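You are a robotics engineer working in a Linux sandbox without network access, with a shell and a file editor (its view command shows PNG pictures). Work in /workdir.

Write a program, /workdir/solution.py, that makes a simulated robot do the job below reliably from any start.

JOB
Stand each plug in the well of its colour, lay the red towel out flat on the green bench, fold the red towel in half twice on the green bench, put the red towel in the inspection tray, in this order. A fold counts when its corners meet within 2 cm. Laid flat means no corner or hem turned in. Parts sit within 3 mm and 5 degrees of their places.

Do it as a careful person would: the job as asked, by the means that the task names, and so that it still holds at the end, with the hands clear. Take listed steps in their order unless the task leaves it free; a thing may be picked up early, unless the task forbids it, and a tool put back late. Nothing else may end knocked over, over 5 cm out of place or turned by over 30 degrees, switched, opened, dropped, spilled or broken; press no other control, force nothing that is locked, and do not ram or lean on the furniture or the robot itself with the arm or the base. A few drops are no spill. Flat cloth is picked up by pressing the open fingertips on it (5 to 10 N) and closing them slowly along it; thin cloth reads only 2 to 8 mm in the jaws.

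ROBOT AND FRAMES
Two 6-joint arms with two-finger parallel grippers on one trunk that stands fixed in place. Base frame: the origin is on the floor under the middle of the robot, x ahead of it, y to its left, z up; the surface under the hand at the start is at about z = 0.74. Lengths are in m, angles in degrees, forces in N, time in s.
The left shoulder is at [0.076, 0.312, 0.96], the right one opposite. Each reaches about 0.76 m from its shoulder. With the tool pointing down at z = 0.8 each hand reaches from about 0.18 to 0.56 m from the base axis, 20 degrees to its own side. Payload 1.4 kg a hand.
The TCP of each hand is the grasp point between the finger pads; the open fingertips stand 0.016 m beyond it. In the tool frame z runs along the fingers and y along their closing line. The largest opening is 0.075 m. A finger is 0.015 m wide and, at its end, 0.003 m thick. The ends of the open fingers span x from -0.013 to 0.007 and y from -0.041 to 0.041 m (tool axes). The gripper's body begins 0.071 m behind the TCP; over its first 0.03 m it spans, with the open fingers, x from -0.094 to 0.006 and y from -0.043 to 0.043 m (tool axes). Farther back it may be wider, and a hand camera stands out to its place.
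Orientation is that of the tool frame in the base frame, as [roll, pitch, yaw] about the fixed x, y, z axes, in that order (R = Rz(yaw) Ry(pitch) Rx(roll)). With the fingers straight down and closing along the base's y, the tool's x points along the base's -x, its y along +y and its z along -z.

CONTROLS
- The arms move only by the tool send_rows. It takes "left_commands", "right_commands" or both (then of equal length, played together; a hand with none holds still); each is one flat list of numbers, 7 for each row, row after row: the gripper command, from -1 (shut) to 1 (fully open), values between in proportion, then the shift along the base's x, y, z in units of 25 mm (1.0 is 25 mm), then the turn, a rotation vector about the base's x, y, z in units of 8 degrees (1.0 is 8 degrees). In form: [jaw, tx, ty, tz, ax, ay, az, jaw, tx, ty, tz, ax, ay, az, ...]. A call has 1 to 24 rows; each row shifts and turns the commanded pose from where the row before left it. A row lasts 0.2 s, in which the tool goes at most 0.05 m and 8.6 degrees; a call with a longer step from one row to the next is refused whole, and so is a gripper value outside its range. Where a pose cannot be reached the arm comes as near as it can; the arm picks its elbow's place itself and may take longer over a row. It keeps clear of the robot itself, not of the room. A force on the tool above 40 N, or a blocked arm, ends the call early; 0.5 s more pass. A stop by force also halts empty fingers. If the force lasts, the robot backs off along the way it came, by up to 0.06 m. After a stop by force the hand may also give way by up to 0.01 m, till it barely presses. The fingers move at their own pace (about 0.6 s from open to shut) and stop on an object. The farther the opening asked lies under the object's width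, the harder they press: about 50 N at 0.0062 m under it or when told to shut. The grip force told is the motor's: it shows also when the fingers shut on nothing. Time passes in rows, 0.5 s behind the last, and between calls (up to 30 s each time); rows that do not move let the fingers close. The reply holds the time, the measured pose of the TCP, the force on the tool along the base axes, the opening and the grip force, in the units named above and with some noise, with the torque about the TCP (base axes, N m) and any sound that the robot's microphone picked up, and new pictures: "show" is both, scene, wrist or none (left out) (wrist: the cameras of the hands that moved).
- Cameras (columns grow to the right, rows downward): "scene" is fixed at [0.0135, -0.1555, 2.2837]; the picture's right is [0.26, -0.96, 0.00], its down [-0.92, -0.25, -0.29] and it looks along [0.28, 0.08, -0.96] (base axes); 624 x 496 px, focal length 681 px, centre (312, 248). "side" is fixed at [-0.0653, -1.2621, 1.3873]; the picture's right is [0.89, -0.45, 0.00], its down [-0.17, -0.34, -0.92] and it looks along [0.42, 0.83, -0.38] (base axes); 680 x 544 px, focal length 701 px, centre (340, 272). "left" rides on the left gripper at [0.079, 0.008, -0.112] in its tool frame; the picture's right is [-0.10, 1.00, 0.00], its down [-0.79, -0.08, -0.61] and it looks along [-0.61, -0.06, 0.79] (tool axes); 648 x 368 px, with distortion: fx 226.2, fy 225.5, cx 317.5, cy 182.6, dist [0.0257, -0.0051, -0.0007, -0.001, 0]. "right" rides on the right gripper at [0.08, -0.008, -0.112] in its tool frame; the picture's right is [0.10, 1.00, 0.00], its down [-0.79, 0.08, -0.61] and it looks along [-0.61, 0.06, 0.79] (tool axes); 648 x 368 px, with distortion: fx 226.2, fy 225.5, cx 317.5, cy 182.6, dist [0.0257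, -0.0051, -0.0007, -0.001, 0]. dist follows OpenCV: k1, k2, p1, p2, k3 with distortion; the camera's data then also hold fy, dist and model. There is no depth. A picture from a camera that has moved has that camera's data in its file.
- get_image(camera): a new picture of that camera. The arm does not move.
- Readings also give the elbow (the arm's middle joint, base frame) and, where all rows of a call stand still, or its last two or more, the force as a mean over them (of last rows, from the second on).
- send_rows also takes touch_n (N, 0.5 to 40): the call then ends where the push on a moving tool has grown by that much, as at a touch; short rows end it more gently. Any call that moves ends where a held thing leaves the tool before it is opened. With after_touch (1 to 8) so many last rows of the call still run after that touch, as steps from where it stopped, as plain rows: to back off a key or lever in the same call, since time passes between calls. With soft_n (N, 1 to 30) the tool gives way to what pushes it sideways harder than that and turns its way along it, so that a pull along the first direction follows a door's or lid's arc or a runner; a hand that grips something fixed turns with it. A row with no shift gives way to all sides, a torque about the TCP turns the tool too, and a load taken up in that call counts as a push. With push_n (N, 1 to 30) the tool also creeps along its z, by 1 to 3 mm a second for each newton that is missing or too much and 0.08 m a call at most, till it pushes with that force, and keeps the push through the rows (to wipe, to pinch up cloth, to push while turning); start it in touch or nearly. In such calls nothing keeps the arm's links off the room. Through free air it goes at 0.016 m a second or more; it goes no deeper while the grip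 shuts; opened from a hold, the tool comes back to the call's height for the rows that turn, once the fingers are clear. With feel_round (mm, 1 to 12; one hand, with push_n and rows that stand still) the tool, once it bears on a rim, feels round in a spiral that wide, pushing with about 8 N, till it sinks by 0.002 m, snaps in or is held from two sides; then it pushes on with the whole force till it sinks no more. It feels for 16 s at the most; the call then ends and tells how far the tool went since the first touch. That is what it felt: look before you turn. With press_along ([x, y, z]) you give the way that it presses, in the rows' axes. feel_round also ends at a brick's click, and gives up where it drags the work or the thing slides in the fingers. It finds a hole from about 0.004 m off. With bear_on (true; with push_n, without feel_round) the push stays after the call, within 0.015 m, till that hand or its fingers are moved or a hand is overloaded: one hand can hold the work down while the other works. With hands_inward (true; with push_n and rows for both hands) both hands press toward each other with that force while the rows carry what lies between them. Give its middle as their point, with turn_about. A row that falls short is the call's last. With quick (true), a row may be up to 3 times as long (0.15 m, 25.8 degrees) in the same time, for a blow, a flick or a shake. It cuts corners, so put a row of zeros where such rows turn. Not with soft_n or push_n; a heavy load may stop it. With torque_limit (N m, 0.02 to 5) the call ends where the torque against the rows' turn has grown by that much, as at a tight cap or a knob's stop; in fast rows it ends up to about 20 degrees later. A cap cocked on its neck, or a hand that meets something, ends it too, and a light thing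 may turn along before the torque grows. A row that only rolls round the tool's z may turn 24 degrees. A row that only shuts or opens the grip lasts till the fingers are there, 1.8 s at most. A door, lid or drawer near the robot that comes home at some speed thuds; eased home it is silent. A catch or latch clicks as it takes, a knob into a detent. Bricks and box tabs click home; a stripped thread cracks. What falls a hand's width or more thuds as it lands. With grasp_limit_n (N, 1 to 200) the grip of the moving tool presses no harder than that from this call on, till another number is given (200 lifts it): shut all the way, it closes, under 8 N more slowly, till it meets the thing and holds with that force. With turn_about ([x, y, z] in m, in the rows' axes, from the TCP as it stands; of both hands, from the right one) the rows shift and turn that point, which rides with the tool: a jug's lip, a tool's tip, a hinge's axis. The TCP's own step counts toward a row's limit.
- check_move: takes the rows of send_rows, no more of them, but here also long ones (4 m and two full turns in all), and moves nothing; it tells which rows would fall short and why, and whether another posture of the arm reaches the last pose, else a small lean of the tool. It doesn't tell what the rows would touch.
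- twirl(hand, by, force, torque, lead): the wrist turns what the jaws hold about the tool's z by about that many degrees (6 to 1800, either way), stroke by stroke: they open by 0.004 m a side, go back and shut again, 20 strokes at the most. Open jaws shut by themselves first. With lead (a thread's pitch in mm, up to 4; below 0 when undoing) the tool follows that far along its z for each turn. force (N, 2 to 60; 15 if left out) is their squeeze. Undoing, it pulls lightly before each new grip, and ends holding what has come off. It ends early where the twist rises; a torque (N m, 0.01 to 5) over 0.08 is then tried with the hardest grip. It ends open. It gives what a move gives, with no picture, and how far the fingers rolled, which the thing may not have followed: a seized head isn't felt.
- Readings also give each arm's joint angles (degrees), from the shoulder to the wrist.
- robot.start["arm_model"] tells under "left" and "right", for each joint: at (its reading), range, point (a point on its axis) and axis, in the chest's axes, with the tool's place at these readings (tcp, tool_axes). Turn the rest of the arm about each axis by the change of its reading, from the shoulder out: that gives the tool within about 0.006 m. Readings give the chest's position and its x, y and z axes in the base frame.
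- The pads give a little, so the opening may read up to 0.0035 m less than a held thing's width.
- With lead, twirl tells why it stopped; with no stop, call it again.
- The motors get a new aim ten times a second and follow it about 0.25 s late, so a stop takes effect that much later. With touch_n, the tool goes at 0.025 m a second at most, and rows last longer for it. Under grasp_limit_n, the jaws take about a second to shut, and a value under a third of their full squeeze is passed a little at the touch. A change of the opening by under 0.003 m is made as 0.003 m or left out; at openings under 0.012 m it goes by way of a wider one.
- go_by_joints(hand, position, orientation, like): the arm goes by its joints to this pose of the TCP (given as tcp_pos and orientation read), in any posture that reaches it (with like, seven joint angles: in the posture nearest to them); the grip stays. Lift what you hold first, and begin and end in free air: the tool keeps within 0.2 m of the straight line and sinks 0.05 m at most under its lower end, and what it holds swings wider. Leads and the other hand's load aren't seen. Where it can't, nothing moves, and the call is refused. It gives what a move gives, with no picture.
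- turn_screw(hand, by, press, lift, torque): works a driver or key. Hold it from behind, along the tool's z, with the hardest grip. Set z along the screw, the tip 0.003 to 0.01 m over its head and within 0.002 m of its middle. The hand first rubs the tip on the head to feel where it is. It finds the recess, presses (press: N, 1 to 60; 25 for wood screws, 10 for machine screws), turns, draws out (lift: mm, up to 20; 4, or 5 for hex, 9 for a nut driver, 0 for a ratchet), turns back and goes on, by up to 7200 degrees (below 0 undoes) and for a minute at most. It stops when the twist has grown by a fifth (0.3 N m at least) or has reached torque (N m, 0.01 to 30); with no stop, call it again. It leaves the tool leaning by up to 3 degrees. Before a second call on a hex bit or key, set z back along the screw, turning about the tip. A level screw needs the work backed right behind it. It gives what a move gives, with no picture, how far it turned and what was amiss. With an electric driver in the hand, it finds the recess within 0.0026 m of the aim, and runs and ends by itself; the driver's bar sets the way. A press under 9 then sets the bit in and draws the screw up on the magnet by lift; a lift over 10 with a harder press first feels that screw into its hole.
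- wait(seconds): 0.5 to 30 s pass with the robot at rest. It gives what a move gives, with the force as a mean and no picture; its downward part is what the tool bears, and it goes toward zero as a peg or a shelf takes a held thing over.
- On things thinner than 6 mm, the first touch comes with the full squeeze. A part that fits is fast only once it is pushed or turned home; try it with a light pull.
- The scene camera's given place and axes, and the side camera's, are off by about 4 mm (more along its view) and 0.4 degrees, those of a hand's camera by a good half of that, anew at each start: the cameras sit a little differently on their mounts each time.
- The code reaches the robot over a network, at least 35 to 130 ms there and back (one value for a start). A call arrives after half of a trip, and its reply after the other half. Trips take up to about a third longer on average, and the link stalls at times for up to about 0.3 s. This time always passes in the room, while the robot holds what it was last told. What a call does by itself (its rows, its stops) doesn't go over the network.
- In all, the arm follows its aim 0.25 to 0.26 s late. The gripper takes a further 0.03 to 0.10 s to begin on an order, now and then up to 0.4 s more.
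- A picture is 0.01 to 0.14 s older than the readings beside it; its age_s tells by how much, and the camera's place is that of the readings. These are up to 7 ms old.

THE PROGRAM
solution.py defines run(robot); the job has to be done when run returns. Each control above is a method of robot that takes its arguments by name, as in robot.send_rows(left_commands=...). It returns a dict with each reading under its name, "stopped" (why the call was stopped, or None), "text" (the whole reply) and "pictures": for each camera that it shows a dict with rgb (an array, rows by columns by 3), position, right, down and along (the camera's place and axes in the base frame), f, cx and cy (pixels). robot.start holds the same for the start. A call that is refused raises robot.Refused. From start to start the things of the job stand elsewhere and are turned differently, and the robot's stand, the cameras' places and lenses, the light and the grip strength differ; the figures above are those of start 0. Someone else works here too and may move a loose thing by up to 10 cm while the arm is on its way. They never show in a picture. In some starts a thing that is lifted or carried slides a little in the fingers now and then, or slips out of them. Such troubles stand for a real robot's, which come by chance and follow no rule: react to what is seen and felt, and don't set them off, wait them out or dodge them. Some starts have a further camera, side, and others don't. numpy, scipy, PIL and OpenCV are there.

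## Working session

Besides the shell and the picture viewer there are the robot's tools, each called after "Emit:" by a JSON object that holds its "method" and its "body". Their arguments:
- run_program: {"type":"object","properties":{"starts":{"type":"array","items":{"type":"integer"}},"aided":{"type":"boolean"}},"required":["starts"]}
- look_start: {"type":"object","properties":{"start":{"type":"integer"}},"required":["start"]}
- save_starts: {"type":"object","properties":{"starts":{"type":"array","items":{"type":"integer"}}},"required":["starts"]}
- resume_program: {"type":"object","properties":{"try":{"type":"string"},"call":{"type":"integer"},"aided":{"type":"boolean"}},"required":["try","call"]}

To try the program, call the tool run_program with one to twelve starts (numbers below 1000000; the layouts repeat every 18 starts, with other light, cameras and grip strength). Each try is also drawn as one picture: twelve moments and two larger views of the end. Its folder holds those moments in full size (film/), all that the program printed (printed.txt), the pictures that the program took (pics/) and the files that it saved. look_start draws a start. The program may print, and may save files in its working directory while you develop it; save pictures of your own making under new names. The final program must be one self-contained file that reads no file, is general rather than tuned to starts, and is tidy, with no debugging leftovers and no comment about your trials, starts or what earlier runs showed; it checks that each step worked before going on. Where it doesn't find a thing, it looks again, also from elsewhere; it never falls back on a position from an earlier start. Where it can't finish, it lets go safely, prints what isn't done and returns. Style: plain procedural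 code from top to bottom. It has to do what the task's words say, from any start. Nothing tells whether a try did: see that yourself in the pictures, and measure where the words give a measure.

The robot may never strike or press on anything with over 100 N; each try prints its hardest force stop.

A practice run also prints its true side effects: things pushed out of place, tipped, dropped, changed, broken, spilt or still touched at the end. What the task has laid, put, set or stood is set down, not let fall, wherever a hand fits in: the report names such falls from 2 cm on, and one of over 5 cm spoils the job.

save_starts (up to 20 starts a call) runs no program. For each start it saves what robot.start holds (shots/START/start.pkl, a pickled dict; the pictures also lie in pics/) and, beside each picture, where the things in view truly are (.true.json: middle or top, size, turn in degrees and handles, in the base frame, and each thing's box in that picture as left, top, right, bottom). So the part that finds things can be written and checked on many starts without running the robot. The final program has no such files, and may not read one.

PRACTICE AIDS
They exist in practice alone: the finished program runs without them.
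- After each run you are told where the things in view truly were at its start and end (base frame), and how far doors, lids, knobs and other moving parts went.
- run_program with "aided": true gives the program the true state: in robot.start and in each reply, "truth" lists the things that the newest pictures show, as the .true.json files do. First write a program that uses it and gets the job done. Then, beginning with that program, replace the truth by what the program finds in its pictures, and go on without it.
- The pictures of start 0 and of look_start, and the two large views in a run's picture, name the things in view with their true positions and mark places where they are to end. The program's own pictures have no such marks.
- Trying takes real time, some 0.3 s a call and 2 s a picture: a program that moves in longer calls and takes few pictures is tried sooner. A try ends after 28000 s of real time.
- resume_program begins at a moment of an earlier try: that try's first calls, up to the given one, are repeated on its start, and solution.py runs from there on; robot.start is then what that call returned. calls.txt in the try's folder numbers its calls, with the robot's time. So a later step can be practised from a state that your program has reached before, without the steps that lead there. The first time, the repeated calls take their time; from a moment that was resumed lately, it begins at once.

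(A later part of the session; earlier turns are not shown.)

```bash
cd /workdir; cat src/70_cloth_moves.py src/74_spread.py dev/devtools.py dev/towel_exp.py dev/exp_t2.py | head -c 29000
```

```text
# ---------------------------------------------------------------- handling cloth

def wrapped(angle):
    return (angle + np.pi) % (2 * np.pi) - np.pi


def tip(job, hand):
    place, axes = pose(job, hand)
    return place + TIP * axes[:, 2]


def tool_yaw(axes):
    return heading(axes[:, 1]) - np.pi / 2


def ground_place(point, axes):
    """Where the TCP is when the lowest part of the fingertips is at this point."""
    return point - axes @ [np.interp(axes[2, 0], [-0.15, 0.15], [0.006, -0.010]), 0, TIP]


def pinch_hold(job, around, hand, point, closing, leeway=30, sides=(-90, 90)):
    """The best way for a hand to pinch cloth at a point with its jaws closing about along a heading; or None."""
    holds = []
    for off, side, lean in itertools.product(range(-leeway, leeway + 1, 15), sides, (0, 12, 24, 36, 46, 54, -15, -30)):
        yaw = closing + np.radians(off + side)
        axes = tool_axes(yaw, np.radians(lean))
        cost = pose_cost(job, around, hand, ground_place(point + 0.003 * EZ, axes), axes)
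        holds.append(Record(cost=cost + (lean / 18) ** 2 + (off / 30) ** 2, hand=hand, point=point, yaw=yaw, axes=axes))
    best = min(holds, key=lambda hold: hold.cost)
    return best if best.cost < np.inf else None


def pinch(job, hold, opening, force=8):
    """Press the open fingertips on the cloth and close them slowly along it. True if they have some."""
    hand, axes, place = hold.hand, hold.axes, ground_place(hold.point, hold.axes)
    job.arms[hand].opening = opening
    travel(job, hand, place + 0.03 * EZ, axes, rest=1)
    settle(job, hand, place + 0.03 * EZ, axes)
    move(job, {hand: [(place + 0.001 * EZ, axes)]}, speed=0.04, touch_n=TOUCH)
    send(job, {hand: [[jaw(job, hand), 0, 0, 0, 0, 0, 0]] * 4}, push_n=force, press_along=[0, 0, -1])
    state(job, hand, "pressed", (pose(job, hand)[0] - place) * 1000)  #DEV
    set_jaws(job, hand, 0.0, rows=10, push_n=force, press_along=[0, 0, -1])
    set_jaws(job, hand, 0.0)
    state(job, hand, "pinched", (pose(job, hand)[0] - place) * 1000)  #DEV
    shift(job, hand, 0.012 * EZ, speed=0.05, rest=1)
    return has_cloth(job, hand)


def has_cloth(job, hand):
    held = job.reply[hand + "_grip_width"] > CLOTH_LEAST
    job.arms[hand].least_width = CLOTH_LEAST / 2 if held else -1.0
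    state(job, hand, "has cloth", held)  #DEV
    return held


def eased(job, hand, point, axes):
    """The pose with the fingertips at this point, leant from these axes no more than the arm's reach asks; or None."""
    across = np.cross(direction(heading(point - arm_base(job, hand))), EZ)
    for lean in sorted(range(-72, 125, 4), key=abs):
        leant = rotation(across * np.radians(lean)) @ axes
        q = motor_joints(job, hand, point - TIP * leant[:, 2], leant)
        if slack(q) > 4 and room(job, hand, q, 0.01) > 0.008:
            return point - TIP * leant[:, 2], leant
    return None


def upright(job, hand, point, yaw):
    """A key for tip_paths: the fingers point down at this point, and are turned as near to a yaw as the wrist allows."""
    out = heading(point - arm_base(job, hand))
    return np.asarray(point, float), tool_axes(out + np.clip(wrapped(yaw - out), -1.75, 1.75))


def tip_paths(job, keys, starts=None):
    """Poses that lead the fingertips of hands in step and in straight lines through keys (a point and the wanted axes);
    None if that cannot be done."""
    stops = {}
    for hand in keys:
        poses = [starts[hand] if starts else pose(job, hand)] + [eased(job, hand, *key) for key in keys[hand]]
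        if any(stop is None for stop in poses):
            return None
        stops[hand] = np.array([np.r_[place + TIP * axes[:, 2], motor_joints(job, hand, place, axes)] for place, axes in poses])
    spans = np.max([np.maximum(length(steps[:, :3]) / 0.029, np.abs(steps[:, 3:]).max(1) / 0.13)
                    for steps in (np.diff(rows, axis=0) for rows in stops.values())], 0)
    paths = {hand: [eased(job, hand, row[:3], true_pose(job, hand, row[3:])[1])
                    for a, b, span in zip(rows, rows[1:], spans) for row in np.linspace(a, b, 2 + int(span))[1:]]
             for hand, rows in stops.items()}
    if any(step is None for path in paths.values() for step in path):
        return None
    for steps in zip(*paths.values()):
        balls = [arm_balls(job, hand, motor_joints(job, hand, *step), 0.01) for hand, step in zip(paths, steps)]
        if len(balls) == 2 and arm_gap(*balls) < 0.003:
            return None
    return paths


def lead(job, keys, **options):
    paths = tip_paths(job, keys)
    if paths is None:
        raise Trouble("the towel cannot be led that way")
    return move(job, paths, **options)


def let_go(job, hands, away=0.0):
    """Open the jaws gently and rise clear of the cloth."""
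    set_jaws(job, hands, 0.03, rows=3)
    poses = {hand: pose(job, hand) for hand in hands}
    move(job, {hand: [(place + away + 0.03 * EZ, axes), (place + away + 0.09 * EZ, axes)] for hand, (place, axes) in poses.items()}, speed=0.08)


# ---------------------------------------------------------------- spreading the towel

HANG_HEIGHT = 0.62


def hanging_plans(job):
    """Ways to hang the towel from one hand so that the other can take its lowest point, the roomiest first."""
    plans = []
    for holder, x, y in itertools.product(HANDS, (-0.22, -0.14, -0.06), (0.05, 0.11, 0.17)):
        catcher, top = other_hand(holder), np.array([x, y, HANG_HEIGHT])
        held = eased(job, holder, *upright(job, holder, top, heading(top - arm_base(job, holder))))
        if held is None:
            continue
        holder_balls = arm_balls(job, holder, motor_joints(job, holder, *held), 0.01)
        for yaw in np.radians(np.arange(-180, 180, 15)):
            axes, spare = tool_axes(yaw, np.radians(85)), 20
            for back, z in ((0.13, 0.20), (0.13, 0.34), (0.07, 0.15), (-0.04, 0.15), (-0.04, 0.36)):
                q = motor_joints(job, catcher, at_height(top, z) - back * axes[:, 2], axes)
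                spare = min(spare, slack(q), 1000 * room(job, catcher, q, other=holder_balls)) if spare > 0 else spare
            if spare > 3:
                sideways = np.sin(yaw) * (1 if catcher == "right" else -1)
                plans.append(Record(cost=-spare - 8 * sideways, holder=holder, catcher=catcher, top=top, axes=axes, held=held[1]))
    return sorted(plans, key=lambda plan: plan.cost)


def lowest_point(job, hand, near, height=None):
    """The lowest point of the hanging towel as a hand's camera sees it, or None. The picture gives only its direction:
    the rest comes from its height, if that is known, or else from a point that it is near."""
    view = hand_view(job, hand)
    ahead, found = unit(at_height(near - view.place, 0.0)), []
    for part in blobs(grown(shrunk((view.red > 0.5) & ~view.gripper, 1), 1)):
        ray = rays(view, np.argwhere(part)[:, ::-1])
        points = view.place + ray * (((near - view.place) @ ahead) / np.maximum(ray @ ahead, 0.05))[:, None]
        if len(points) > 150 and np.min(length((points - near)[:, :2])) < 0.06:
            found.append(points[length((points - near)[:, :2]) < 0.14])
    if not found:
        return None
    points = np.vstack(found)
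    lowest = points[points[:, 2] < points[:, 2].min() + 0.002].mean(0)
    if height is None:
        return lowest
    return view.place + (lowest - view.place) * np.clip((height - view.place[2]) / max(lowest[2] - view.place[2], 0.01), 0.6, 1.6)


def catch_lowest(job, plan):
    """Take the lowest point of the hanging towel, which is a corner, with the free hand. The towel swings a little, but
    the height of that point stays: it is taken from a level view, and then gives the distance in views from below."""
    hand, axes, ahead = plan.catcher, plan.axes, plan.axes[:, 2]
    plumb = tip(job, plan.holder)
    job.arms[hand].opening = FULL_OPEN
    swing(job, hand, motor_joints(job, hand, at_height(plumb, 0.21) - 0.14 * ahead, axes), rest=3)
    lowest = lowest_point(job, hand, plumb)
    if lowest is None:
        move(job, {hand: [(at_height(plumb, 0.34) - 0.14 * ahead, axes)]}, rest=1)
        lowest = lowest_point(job, hand, plumb)
    for back, rise, by_height in ((0.14, 0.075, False), (0.10, 0.005, True), (0.04, 0.012, True)):
        if lowest is None:
            return False
        move(job, {hand: [(at_height(lowest, max(lowest[2] + rise, 0.135)) - back * ahead, axes)]}, speed=0.1, rest=1)
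        lowest = lowest_point(job, hand, lowest, lowest[2] if by_height else None)
        note("lowest", lowest, "plumb", plumb)  #DEV
        towel_truth(job, "hanging")  #DEV
    if lowest is None:
        return False
    move(job, {hand: [(lowest + 0.010 * EZ + 0.006 * ahead, axes)]}, speed=0.08)
    hand_view(job, hand)  #DEV
    set_jaws(job, hand, 0.0, rows=4)
    set_jaws(job, hand, 0.0)
    has_cloth(job, hand)
    return True


import pickle, os, sys, time
DEV = Record(n=0, notes=None, truth=None, truth0=None, calls=0, t0=time.time())
def note(*a):
    if DEV.notes is None:
        DEV.notes = open('notes.txt', 'w') if os.path.exists('calls.txt') or '/runs/' in os.getcwd() else sys.stdout
    with np.printoptions(precision=3, suppress=True, linewidth=200):
        print('[%d]' % DEV.calls, *[round(float(x), 4) if isinstance(x, (float, np.floating)) else x for x in a], file=DEV.notes, flush=True)
def dev_view(job, name, view, picture):
    if '/runs/' not in os.getcwd(): return
    DEV.n += 1
    os.makedirs('v', exist_ok=True)
    d = {k: v for k, v in vars(view).items() if k not in ('rgb', 'soft', 'light', 'bench', 'wood', 'red', 'hidden', 'shades')}
    d['png'] = cv2.imencode('.png', np.asarray(picture['rgb'])[..., ::-1])[1]
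    d['hid'] = cv2.imencode('.png', (view.hidden > 0.5).astype(np.uint8))[1]; d.pop('gripper', None); d.update(rack=job.rack, leaflet=job.leaflet and vars(job.leaflet), truth0=DEV.truth0)
    d.update(truth=DEV.truth, origin=job.origin, frame=job.frame, calls=DEV.calls, name=name)
    pickle.dump(d, open('v/%03d_%s.pkl' % (DEV.n, name), 'wb'))
    view.tag = DEV.n
class Spy:
    def __init__(s, robot):
        s._r = robot; s.start = robot.start; s.Refused = robot.Refused; DEV.truth = DEV.truth0 = robot.start.get('truth')
    def __getattr__(s, name):
        f = getattr(s._r, name)
        def g(**kw):
            DEV.calls += 1
            r = f(**kw)
            if r.get('pictures'): DEV.truth = r.get('truth')
            if r.get('stopped') and 'touch' not in r['stopped']: note('STOP', r['stopped'][:110])
            for k in r:
                if 'sound' in k or 'heard' in k: note('SOUND', k, r[k])
            return r
        return g
def true_thing(job, name):
    found = [t for t in DEV.truth or [] if t['name'] == name]
    return found[-1] if found else None
def true_frame(truth, frame):
    b = [t for t in truth if t['name'] == 'green bench' and 'top' in t][0]
    yaw = heading(frame[:, 0]); y = np.radians(b['yaw']); y += np.round((yaw - y) / (np.pi / 2)) * np.pi / 2
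    return np.array(b['top']), rotation(EZ * y)
def to_bench(job, p):
    o, f = true_frame(DEV.truth0, job.frame) if DEV.truth0 else (job.origin, job.frame)
    return (np.asarray(p, float) - o) @ f
def checkpoint(job, name):
    note('CHECKPOINT', name, 'call', DEV.calls, 'clock', job.reply.get('clock'))
    pickle.dump(({k: v for k, v in vars(job).items() if k not in ('robot', 'reply')}, DEV.calls), open('state_%s.pkl' % name, 'wb'))
def restore(robot, path):
    d, DEV.calls = pickle.load(open(path, 'rb'))
    job = Record(robot=robot, **d)
    job.reply = robot.wait(seconds=0.5)
    return job
def state(job, h, tag='', *more):
    r = job.reply; note(tag, h, pose(job, h)[0], 'F', r[h + '_force'], 'w', r[h + '_grip_width'], r[h + '_grip_force'], (r['stopped'] or '')[:16], *more)
def true_plug(job, colour):
    t = true_thing(job, colour + ' setting plug')
    return t and (to_bench(job, t['centre']), t['tilt'])
def check_plug(job, colour, fit, foot=None):
    t = true_plug(job, colour)
    note('  plug', colour, fit and round(float(fit.score), 2), fit and t and (fit.foot + 0.028 * fit.up - t[0]) * 1000, t, fit and np.degrees(np.arccos(fit.up[2])), '' if foot is None else (fit.foot - foot) * 1000)
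def check_held(job, hand, colour, view, grip, fit):
    t = true_plug(job, colour)
    note('  held', colour, 'w', job.reply[hand + '_grip_width'], round(float(fit.score), 2), t and ((view.tool[0] + view.tool[1] @ grip + 0.028 * EZ - t[0]) * 1000, (fit.foot + 0.028 * EZ - t[0]) * 1000, t[1]), 'drift', drift(job, hand, view) * 1000)
def towel_truth(job, tag=''):
    t = true_thing(job, 'red towel')
    if not t: return None
    C = to_bench(job, t['own_corners'])
    note('TOWEL', tag, C.ravel(), 'open', t['lies_open'], 'top', round(t['top_z'] - 0.74, 3), 'sides', length(C - np.roll(C, 1, 0)))
    return C
def side_shot(job):
    try: job.robot.get_image(camera='side')
    except Exception: pass
def start_number():
    import re
    return int(re.findall(r'start(\d+)', os.getcwd())[-1])
def look(job,tag,wrist=False):
    view=look_at_bench(job); C=towel_truth(job,tag); side_shot(job); view.mask=job.towel_map
    if wrist:
        mid=at_height(map_place(np.argwhere(job.towel_map).mean(0)),0.0)
        h=min(HANDS,key=lambda h:length(arm_base(job,h)-mid)); out=heading(mid-arm_base(job,h))
        P=eased(job,h,*upright(job,h,mid+0.2*EZ-0.03*direction(out),out))
        if P: travel(job,h,*P,rest=1); hand_view(job,h)
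    job.towel_map=job.towel_map&False
    return C,view
def resume(robot):
    spec=[l.split() for l in open('/workdir/dev/resume.txt') if l.split() and l.split()[0].endswith('start%d'%start_number())][-1]
    return restore(Spy(robot),'/workdir/runs/%s/state_%s.pkl'%(spec[0],spec[1])),spec[2:]
def first_spread(job):
    C,view=look(job,'start')
    pts=at_height(map_place(np.argwhere(view.mask)),0.0); mid=pts.mean(0)
    plan=hanging_plans(job)[0]; h=plan.holder; note('hang plan',h,plan.top,np.degrees(tool_yaw(plan.axes)))
    around=surroundings(job); best=None
    for a in np.radians(np.arange(0,360,30)):
        e=pts[np.argmax(pts@direction(a))]; inward=unit(pts[length(pts-e)<0.04].mean(0)-e); sharp=(length(pts-e)<0.04).sum()*CELL**2/(np.pi*0.04**2)
        hold=pinch_hold(job,around,h,e+0.018*inward,heading(inward)+np.pi/2)
        if hold:
            hold.cost+=10*sharp+1.0*(hold.axes[:,0]@inward<0)
            if best is None or hold.cost<best.cost: best=hold
    note('HOLD',best.point,best.cost,np.degrees(best.yaw))
    park(job,plan.catcher,away=True)
    if not pinch(job,best,0.05): return False
    lead(job,{h:[(best.point+0.12*EZ,best.axes),upright(job,h,at_height(plan.top,0.35),heading(plan.top-arm_base(job,h))),(plan.top,plan.held)]},rest=4)
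    side_shot(job)
    if not catch_lowest(job,plan): return False
    side_shot(job); hand_view(job,plan.catcher); towel_truth(job,'caught')
    a,b=tip(job,h),tip(job,plan.catcher); d=length(a-b); s=1 if h=='left' else -1
    yc=np.clip((arm_base(job,'left')[1]+arm_base(job,'right')[1])/2,-0.10+d/2,0.40-d/2)
    note('span',d,yc)
    def pair(x,z,span,tilt=0):
        m=np.array([x,yc,z]); v=span/2*np.array([0,s*np.cos(tilt),np.sin(tilt)])
        return {h:upright(job,h,m+v,np.radians(20)*s),plan.catcher:upright(job,plan.catcher,m-v,np.radians(75)*s)}
    def seq(*ps): return {k:[p[k] for p in ps] for k in HANDS}
    lead(job,seq(pair(-0.18,0.38,0.85*d,np.radians(45)),pair(-0.24,0.35,0.85*d),pair(-0.24,0.35,d-0.015)),speed=0.12,rest=3)
    for k in range(4):
        for hh in HANDS: state(job,hh,'stretch',length(tip(job,'left')-tip(job,'right')))
        if k<3: lead(job,seq(pair(-0.24,0.35,d-0.005+0.01*k)),speed=0.03,rest=3)
    lead(job,seq(pair(-0.24,0.35,d)),speed=0.03,rest=3)
    side_shot(job); towel_truth(job,'stretched')
    lead(job,seq(pair(-0.29,0.30,d),pair(-0.01,0.03,d),pair(0.0,0.012,d-0.01)),speed=0.10,rest=1)
    side_shot(job)
    let_go(job,HANDS)
    C,view=look(job,'triangle',True)
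    checkpoint(job,'tri')
    return True
def look(job,tag,wrist=False):
    view=look_at_bench(job); C=towel_truth(job,tag); side_shot(job); view.mask=job.towel_map
    if wrist:
        mid=at_height(map_place(np.argwhere(job.towel_map).mean(0)),0.0)
        h=min(HANDS,key=lambda h:length(arm_base(job,h)-mid)); out=heading(mid-arm_base(job,h))
        P=eased(job,h,*upright(job,h,mid+0.2*EZ-0.03*direction(out),out))
        if P: travel(job,h,*P,rest=1); hand_view(job,h)
    job.towel_map=job.towel_map&False
    return C,view
def resume(robot):
    spec=[l.split() for l in open('/workdir/dev/resume.txt') if l.split() and l.split()[0].endswith('start%d'%start_number())][-1]
    return restore(Spy(robot),'/workdir/runs/%s/state_%s.pkl'%(spec[0],spec[1])),spec[2:]
def first_spread(job):
    C,view=look(job,'start')
    pts=at_height(map_place(np.argwhere(view.mask)),0.0); mid=pts.mean(0)
    plan=hanging_plans(job)[0]; h=plan.holder; note('hang plan',h,plan.top,np.degrees(tool_yaw(plan.axes)))
    around=surroundings(job); best=None
    for a in np.radians(np.arange(0,360,30)):
        e=pts[np.argmax(pts@direction(a))]; inward=unit(pts[length(pts-e)<0.04].mean(0)-e); sharp=(length(pts-e)<0.04).sum()*CELL**2/(np.pi*0.04**2)
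        hold=pinch_hold(job,around,h,e+0.018*inward,heading(inward)+np.pi/2)
        if hold:
            hold.cost+=10*sharp+1.0*(hold.axes[:,0]@inward<0)
            if best is None or hold.cost<best.cost: best=hold
    note('HOLD',best.point,best.cost,np.degrees(best.yaw))
    park(job,plan.catcher,away=True)
    if not pinch(job,best,0.05): return False
    lead(job,{h:[(best.point+0.12*EZ,best.axes),upright(job,h,at_height(plan.top,0.35),heading(plan.top-arm_base(job,h))),(plan.top,plan.held)]},rest=4)
    side_shot(job)
    if not catch_lowest(job,plan): return False
    side_shot(job); hand_view(job,plan.catcher); towel_truth(job,'caught')
    a,b=tip(job,h),tip(job,plan.catcher); d=length(a-b); s=1 if h=='left' else -1
    yc=np.clip((arm_base(job,'left')[1]+arm_base(job,'right')[1])/2,-0.10+d/2,0.40-d/2)
    note('span',d,yc)
    def pair(x,z,span,tilt=0):
        m=np.array([x,yc,z]); v=span/2*np.array([0,s*np.cos(tilt),np.sin(tilt)])
        return {h:upright(job,h,m+v,np.radians(20)*s),plan.catcher:upright(job,plan.catcher,m-v,np.radians(75)*s)}
    def seq(*ps): return {k:[p[k] for p in ps] for k in HANDS}
    lead(job,seq(pair(-0.18,0.38,0.85*d,np.radians(45)),pair(-0.24,0.35,0.85*d),pair(-0.24,0.35,d-0.015)),speed=0.12,rest=3)
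    for k in range(4):
        for hh in HANDS: state(job,hh,'stretch',length(tip(job,'left')-tip(job,'right')))
        if k<3: lead(job,seq(pair(-0.24,0.35,d-0.005+0.01*k)),speed=0.03,rest=3)
    lead(job,seq(pair(-0.24,0.35,d)),speed=0.03,rest=3)
    side_shot(job); towel_truth(job,'stretched')
    lead(job,seq(pair(-0.29,0.30,d),pair(-0.01,0.03,d),pair(0.0,0.012,d-0.01)),speed=0.10,rest=1)
    side_shot(job)
    let_go(job,HANDS)
    C,view=look(job,'triangle',True)
    checkpoint(job,'tri')
    return True
def run(robot):
    job,args=resume(robot)
    first_spread(job)
```

```bash
cd /workdir; cat src/50_calibrate.py src/60_plugs.py
```

```text
# ---------------------------------------------------------------- the hand cameras, which also calibrate the arms

def gripper_mask(view, place, axes, opening):
    mask = np.zeros(view.light.shape, np.uint8)
    body = np.array([[x, y, z] for x, z in ((0.008, -0.060), (-0.094, -0.060), (0.008, -0.13)) for y in (-0.048, 0.048)])
    for corners in (finger_corners(opening, -1), finger_corners(opening, 1), body):
        pixels = np.clip(project(view, place + corners @ axes.T), -2000, 2000)
        cv2.fillConvexPoly(mask, cv2.convexHull(pixels.astype(np.int32)), 1)
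    return mask > 0


def camera_slopes(job, hand, q):
    """How the camera's place and turn depend on the arm's errors."""
    errors = job.arms[hand].errors
    place, axes = camera_pose(job, hand, q, errors)
    moved = [camera_pose(job, hand, q, errors + 1e-4 * step) for step in np.eye(len(errors))]
    return np.stack([np.r_[p - place, rotation_vector(a @ axes.T)] for p, a in moved], 1) / 1e-4


def rough_turn(view, edge_sets, pivot):
    """The turn of the camera about the fingertips that best lays the model edges on those in the picture."""
    smooth = {edges.colour: cv2.GaussianBlur(getattr(view, edges.colour), (0, 0), 2) for edges in edge_sets}
    best = (-np.inf, None)
    for turn in itertools.product(np.arange(-9, 9.1, 1.5), np.arange(-9, 9.1, 1.5), (-3, -1, 1, 3)):
        turn = np.radians(turn)
        change = np.r_[np.cross(turn, view.place - pivot), turn]
        score = -200 * turn @ turn
        for edges in edge_sets:
            _, pixels, across = edge_pixels(nudged(view, change), edges)
            if len(pixels):
                rise = np.diff(sample(smooth[edges.colour], np.stack([pixels - 5 * across, pixels + 5 * across], 1)))
                score += np.sum(np.maximum(rise[:, 0], 0) * (sample(view.hidden, pixels) < 0.5))
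        best = max(best, (score, change), key=lambda entry: entry[0])
    return best[1]


def with_picture(job, camera):
    """The latest readings with a new picture."""
    return {**job.reply, "pictures": job.robot.get_image(camera=camera)["pictures"]}


def hand_view(job, hand, reply=None):
    """A picture from a hand's camera. The edges of the bench and the rack in it fix where that camera truly is,
    and improve the estimate of the arm's errors. view.tool is the true pose of the tool."""
    job.reply = reply or with_picture(job, hand)
    picture = job.reply["pictures"][hand]
    arm, q = job.arms[hand], read_joints(job, hand)
    view = add_colours(raw_view(picture))
    view.place, view.axes = camera_pose(job, hand, q, arm.errors)
    place, axes = true_pose(job, hand, q)
    view.gripper = gripper_mask(view, place, axes, job.reply[hand + "_grip_width"])
    view.hidden = (grown(view.gripper, 4) | arm_mask(job, view, other_hand(hand)) | stand_mask(job, view)).astype(np.float32)
    edge_sets = [bench_edges()]
    if job.rack is not None:
        edge_sets += [rack_edges(job.rack)] + [well_edges(job.rack, [c]) for c in COLOURS if c not in job.seated]
    slopes = camera_slopes(job, hand, q)
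    doubt = slopes @ arm.doubt @ slopes.T + np.diag([0.0012] * 3 + [0.004] * 3) ** 2
    unsure = np.trace(doubt[3:, 3:]) > 0.025 ** 2
    start = rough_turn(view, edge_sets[:2], place) if unsure else None
    change, left, view.agreeing = fit_edges(lambda change: nudged(view, change), lambda _: edge_sets, doubt,
                                            (12, 7, 4, 2.5) if unsure else (7, 4, 2.5), start)
    surprise = change @ np.linalg.solve(doubt, change)
    note("view", hand, "agree", view.agreeing, "surprise", round(surprise, 1), change[:3] * 1000, np.degrees(change[3:]))  #DEV
    if view.agreeing >= 15 and surprise < 40:
        gain = arm.doubt @ slopes.T @ np.linalg.inv(doubt)
        arm.errors = arm.errors + gain @ change
        arm.doubt = arm.doubt - gain @ (doubt - left) @ gain.T
        view = nudged(view, change)
    else:
        view.agreeing = 0
    axes = view.axes @ (rotation(arm.errors[15:18]) @ arm.mount_axes).T
    view.tool = view.place - axes @ (arm.mount_place + arm.errors[12:15]), axes
    dev_view(job, hand, view, picture)  #DEV
    return view


def finger_tip(view, pixel):
    """The end of the dark finger near this pixel, or None if the background hides it."""
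    offsets = np.stack(np.meshgrid(np.arange(-10, 10.1, 0.25), np.arange(-10, 16.1, 0.25)), -1)
    patch = sample(view.light, pixel + offsets)
    dark, bright = np.percentile(patch[-24:], 15), np.median(patch[:12])
    if bright < 1.6 * dark or patch[:12].min() < (dark + bright) / 2:
        return None
    finger = blobs(patch < (dark + bright) / 2)[0]
    top = np.argmax(finger.sum(1) >= 8)
    if not 8 < top < 72 or finger[top + 12].sum() > 36:
        return None
    return pixel + offsets[top:top + 6][finger[top:top + 6]].mean(0)


def fit_mount(job, hand, view):
    """Improve the estimate of the camera's mount by where it sees the fingertips. Returns how many it saw."""
    arm, seen = job.arms[hand], 0
    for side in (-1, 1):
        tip = np.array([0.0052, side * (job.reply[hand + "_grip_width"] / 2 + 0.002), TIP])

        def expected(errors):
            mounted = {"place": arm.mount_place + errors[12:15], "axes": rotation(errors[15:18]) @ arm.mount_axes}
            return project(Record(**{**vars(view), **mounted}), tip)

        pixel = expected(arm.errors)
        found = finger_tip(view, pixel)
        if found is not None:
            slopes = np.stack([expected(arm.errors + 1e-4 * step) - pixel for step in np.eye(len(arm.errors))], 1) / 1e-4
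            doubt = slopes @ arm.doubt @ slopes.T + 0.5 ** 2 * np.eye(2)
            note("  tip", hand, side, found - pixel)  #DEV
            if (found - pixel) @ np.linalg.solve(doubt, found - pixel) < 20:
                gain = arm.doubt @ slopes.T @ np.linalg.inv(doubt)
                arm.errors, arm.doubt = arm.errors + gain @ (found - pixel), arm.doubt - gain @ slopes @ arm.doubt
                seen += 1
    return seen


def fit_arm(job, hand, replies):
    """Fit an arm's errors to some pictures. The first fit can go astray, so each picture in turn is tried as the first.
    Returns how many pictures agree."""
    arm, fits = job.arms[hand], []
    usual = arm.errors, arm.doubt
    for first in range(len(replies)):
        (arm.errors, arm.doubt), agreeing = usual, []
        for reply in replies[first:] + replies[:first]:
            view = hand_view(job, hand, reply)
            fit_mount(job, hand, view)
            agreeing.append(view.agreeing)
        fits.append(Record(total=sum(agreeing), good=np.sum(np.array(agreeing) > 35), errors=arm.errors, doubt=arm.doubt))
        note("calibrated", hand, agreeing, np.degrees(arm.errors[:9]), arm.errors[9:15] * 1000)  #DEV
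        if fits[-1].good >= max(3, 0.7 * len(replies)):
            break
    best = max(fits, key=lambda fit: fit.total)
    arm.errors, arm.doubt, job.reply = best.errors, best.doubt, replies[-1]
    return best.good


def calibrate(job, hand):
    """Look at the bench from poses all over the arm's range, to learn its errors and its camera's mount."""
    base, replies = arm_base(job, hand), []
    for x, y, turn in ((-0.22, 0.15, 0), (-0.25, 0.36, 40), (-0.10, 0.36, -30), (-0.12, 0.0, 35), (-0.25, -0.10, -40),
                       (-0.22, -0.32, 10), (-0.10, -0.32, -35), (-0.30, 0.10, 70)):
        out, distance = heading([x, y] - base[:2]), length([x, y] - base[:2])
        place = at_height(base + direction(out) * np.clip(distance, 0.27, 0.52), 0.17)
        axes = tool_axes(out / 2 + np.radians(turn), np.radians(np.interp(distance, [0.3, 0.52], [5, 35])), out)
        q = motor_joints(job, hand, place, axes)
        if distance < 0.75 and slack(q) > 3 and room(job, hand, q) > 0.025:
            swing(job, hand, q, rest=1)
            replies.append(with_picture(job, hand))
    if not replies or fit_arm(job, hand, replies) < 2:
        raise Trouble("the %s hand's camera could not be matched to the bench" % hand)


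def find_leaflet(view):
    """The leaning leaflet at the back of the bench: the middle of its foot, its axes and half its width; or None."""
    points = map_points()
    taken = (top_view(view, view.bench) < 0.5) & (top_view(view, view.red) < 0.5) & (top_view(view, view.light) > 0)
    pale = top_view(view, view.light) > 1.15 * np.median(view.light[view.bench > 0.6])
    paper = taken & pale & np.all(np.abs(points[..., :2]) < BENCH_HALF - 0.01, -1) & (points[..., 0] > -0.08)
    parts = [part for part in blobs(grown(shrunk(grown(paper, 2), 5), 3)) if part.sum() * CELL ** 2 > 0.02]
    if not parts:
        return None
    columns = np.flatnonzero(parts[0].any(0))
    front = map_place(np.stack([parts[0].argmax(0)[columns], columns], 1))
    best = max(((np.abs(front @ direction(yaw)[:2] - offset) < 0.004).sum(), yaw, offset)
               for yaw in np.radians(np.arange(-30, 30.1, 1)) for offset in np.sort(front @ direction(yaw)[:2])[:40:8])
    _, yaw, offset = best
    across = front[np.abs(front @ direction(yaw)[:2] - offset) < 0.006] @ direction(yaw + np.pi / 2)[:2]
    foot = offset * direction(yaw) + (across.min() + across.max()) / 2 * direction(yaw + np.pi / 2)
    return Record(foot=foot, axes=rotation(EZ * yaw) @ rotation(EY * np.radians(27)),
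                  half=max(0.215, np.ptp(across) / 2))


def survey(job):
    """Find the bench, the tray and the leaflet, and calibrate both arms against them."""
    for attempt in range(4):
        if find_bench(job):
            break
        for hand in HANDS:
            park(job, hand, away=True)
    else:
        raise Trouble("the bench was not found")
    everywhere = map_points()[::25, ::25].reshape(-1, 3)
    everywhere = everywhere[np.all(np.abs(everywhere[:, :2]) < BENCH_HALF, 1)]
    for attempt in range(4):
        for hand in HANDS:
            park(job, hand, everywhere if attempt % 2 == 0 else None, away=attempt % 2 == 1)
        view = scene_view(job)
        job.rack, job.leaflet = find_rack(view), find_leaflet(view)
        if job.rack is not None:
            break
    else:
        raise Trouble("the tray was not found")
    note("rack", job.rack, "leaflet", job.leaflet and (job.leaflet.foot, job.leaflet.half))  #DEV
    return view


def new_job(robot):
    return Record(robot=robot, reply=robot.start, origin=BENCH_Z * EZ, frame=np.eye(3), scene=None, rack=None,
                  leaflet=None, plugs={}, seated=set(), confirmed=set(), tries=dict.fromkeys(COLOURS, 0), towel_map=None,
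                  arms={hand: new_arm(robot.start, hand) for hand in HANDS})


# ---------------------------------------------------------------- choosing how to hold a plug

def gripper_points(opening):
    """Points all over the fingers, the gripper's body and the camera, in the tool frame."""
    points = []
    for z in np.linspace(TIP, -0.064, 15):
        back, thick = np.interp(z, [-0.064, TIP], [-0.094, -0.010]), np.interp(z, [-0.064, TIP], [0.027, 0.003])
        points += [[x, side * (opening / 2 + y), z] for x in np.linspace(back, 0.006, 2 + int(-back / 0.006))
                   for y in (0, thick) for side in (-1, 1)]
    points += [[x, y, z] for x in np.linspace(-0.094, 0.006, 9) for y in np.linspace(-0.048, 0.048, 9) for z in (-0.066, -0.10)]
    points += [[x, y, z] for x, z in ((0.066, -0.122), (0.080, -0.111), (0.094, -0.100), (0.102, -0.110), (0.110, -0.121))
               for y in (-0.024, -0.008, 0.008, 0.024)]
    return np.array(points)


def height_chart(job, margin, without=None):
    """Heights of the hard things on the map, each made wider by a margin."""
    points = map_points()
    chart = tray_height(job, points, margin)
    for colour, plug in job.plugs.items():
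        if colour != without:
            for along, radius in ((0.005, FOOT_RADIUS[colour]), (FOOT_TOP, FOOT_RADIUS[colour]), (0.04, 0.008), (PLUG_TOP, 0.008)):
                middle = plug.foot + along * plug.up
                covered = length(points[..., :2] - middle[:2]) < radius + margin
                chart = np.maximum(chart, covered * (middle[2] + radius * length(plug.up[:2])))
    return chart.astype(np.float32)


def surroundings(job, without=None):
    """Height charts of what the gripper must not touch, and of what it had better not."""
    towel = np.minimum(2.5 * CELL * ndimage.distance_transform_edt(job.towel_map) + 0.015, 0.07) * job.towel_map
    return Record(hard=height_chart(job, 0.003, without), points=gripper_points(PLUG_OPENING),
                  soft=np.maximum(height_chart(job, 0.012, without), towel).astype(np.float32))


def pose_cost(job, around, hand, place, axes):
    """How awkward it is to come straight down to this pose; infinite if it cannot be done."""
    low, high = (motor_joints(job, hand, place + rise * EZ, axes) for rise in (0.0, CARRY_RISE))
    spare = min(slack(low), slack(high))
    if spare < 2:
        return np.inf
    gap = min(room(job, hand, low, PLUG_OPENING), room(job, hand, high, PLUG_OPENING))
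    points = place + around.points @ axes.T
    if gap < 0.004 or np.min(points[:, 2] - map_value(around.hard, points)) < 0.001:
        return np.inf
    brushed = np.maximum(map_value(around.soft, points) - points[:, 2], 0)
    return (3 * ramp(spare, 15, 2) + 3 * ramp(gap, 0.03, 0.004) + 12 * np.sqrt(brushed.sum())
            + abs(low[4]) + 0.3 * abs(low[5]))


def grip_place(colour, foot, up, axes):
    """Where the TCP goes to hold a plug by its handle: a little way onto the pads, with the fingertips off the ground."""
    place = foot + GRIP_HEIGHT * up - 0.002 * unit(np.cross(axes[:, 1], up)) * np.sign(axes[:, 2] @ up - 1e-6)
    lowest = min(place[2] + axes[2] @ [x, 0, TIP] for x in (-0.010, 0.006))
    return place + max(foot[2] - FOOT_RADIUS[colour] * length(up[:2]) + 0.003 - lowest, 0) * EZ


def ways_to_hold(job, around, colour, foot, up, choices, yaws=range(0, 360, 15)):
    """For each choice of hand and of lean from the plug's axis, the best way to hold a plug in this pose."""
    tilt, holds = rotation(unit(np.cross(EZ, up)) * np.arccos(min(up[2], 1))), {}
    for (hand, lean), yaw in itertools.product(choices, yaws):
        axes = tilt @ tool_axes(heading(up) + np.radians(yaw), np.radians(lean))
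        if abs(axes[2, 1]) < 0.2 and axes[2, 2] < 0:
            cost = pose_cost(job, around, hand, grip_place(colour, foot, up, axes), axes) + (np.arccos(min(-axes[2, 2], 1)) / 0.5) ** 2
            if cost < (holds[hand, lean].cost if (hand, lean) in holds else np.inf):
                holds[hand, lean] = Record(cost=cost, hand=hand, axes=axes, foot=foot, up=up)
    return holds


def free_spots(job, around):
    """Places on the bench with room for a plug and the fingers, those near the wells first."""
    points = map_points()
    taken = (around.soft > 0) | np.any(np.abs(points[..., :2]) > BENCH_HALF - 0.02, -1) | (leaflet_distance(job, points) < 0.05)
    spots = points[::20, ::20][ndimage.distance_transform_edt(~taken)[::20, ::20] * CELL > 0.035]
    return spots[np.argsort(length(spots[:, :2] - job.rack[:2] - [0.10, 0.15]))]


def ways_to_seat(job, around, colour):
    seats = ways_to_hold(job, around, colour, well_place(job.rack, colour) + WELL_FLOOR * EZ, EZ, HOLDS)
    for (_, lean), seat in seats.items():
        seat.cost += (max(lean, 0) / 17) ** 3
    return seats


def plan_plug(job, colour):
    """How to take this plug and where to put it: in its well if one hold will do for both, else on the bench
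    where another hold can take it on. None if there is no way."""
    around, plug = surroundings(job, colour), job.plugs[colour]
    takes, seats = ways_to_hold(job, around, colour, plug.foot, plug.up, HOLDS), ways_to_seat(job, around, colour)
    cheapest = lambda holds: sorted(holds, key=lambda way: holds[way].cost)[:4]
    plans = [Record(cost=takes[way].cost + seats[way].cost + 5 * (plug.up[2] < 1), take=takes[way], put=seats[way], last=True)
             for way in takes if way in seats]
    if takes and seats and all(plan.cost > RELAY_COST + takes[cheapest(takes)[0]].cost + 1 for plan in plans):
        for spot in free_spots(job, around)[:80:2]:
            there = ways_to_hold(job, around, colour, spot, EZ, {*cheapest(takes), *cheapest(seats)}, range(0, 360, 30))
            onward = min([there[way].cost + seats[way].cost for way in cheapest(seats) if way in there] + [np.inf])
            plans += [Record(cost=takes[way].cost + there[way].cost + onward + RELAY_COST, take=takes[way],
                             put=there[way], last=False) for way in cheapest(takes) if way in there and onward < np.inf]
    if seats and not plans and plug.up[2] < 0.7:
        plans = plans_to_turn(job, around, colour)
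    return min(plans, key=lambda plan: plan.cost, default=None)


def plans_to_turn(job, around, colour):
    """Ways to lay a fallen plug down elsewhere, so that it can be stood up from there."""
    plug, plans = job.plugs[colour], []
    takes = ways_to_hold(job, around, colour, plug.foot, plug.up, itertools.product(HANDS, (90, 75, 60, 110, -90, -70, -50, -110)))
    for spot, turn in itertools.product(free_spots(job, around)[:80:4], np.arange(8) * np.pi / 4):
        up = direction(turn)
        foot = spot + FOOT_RADIUS[colour] * EZ - 0.025 * up
        there = ways_to_hold(job, around, colour, foot, up, [*takes, *itertools.product(HANDS, (54, 60))], (0, 180))
        onward = min([there[way].cost for way in there if way[1] in (54, 60)] + [np.inf])
        plans += [Record(cost=takes[way].cost + there[way].cost + onward, take=takes[way], put=there[way], last=False)
                  for way in takes if way in there and onward < np.inf]
    return plans
```

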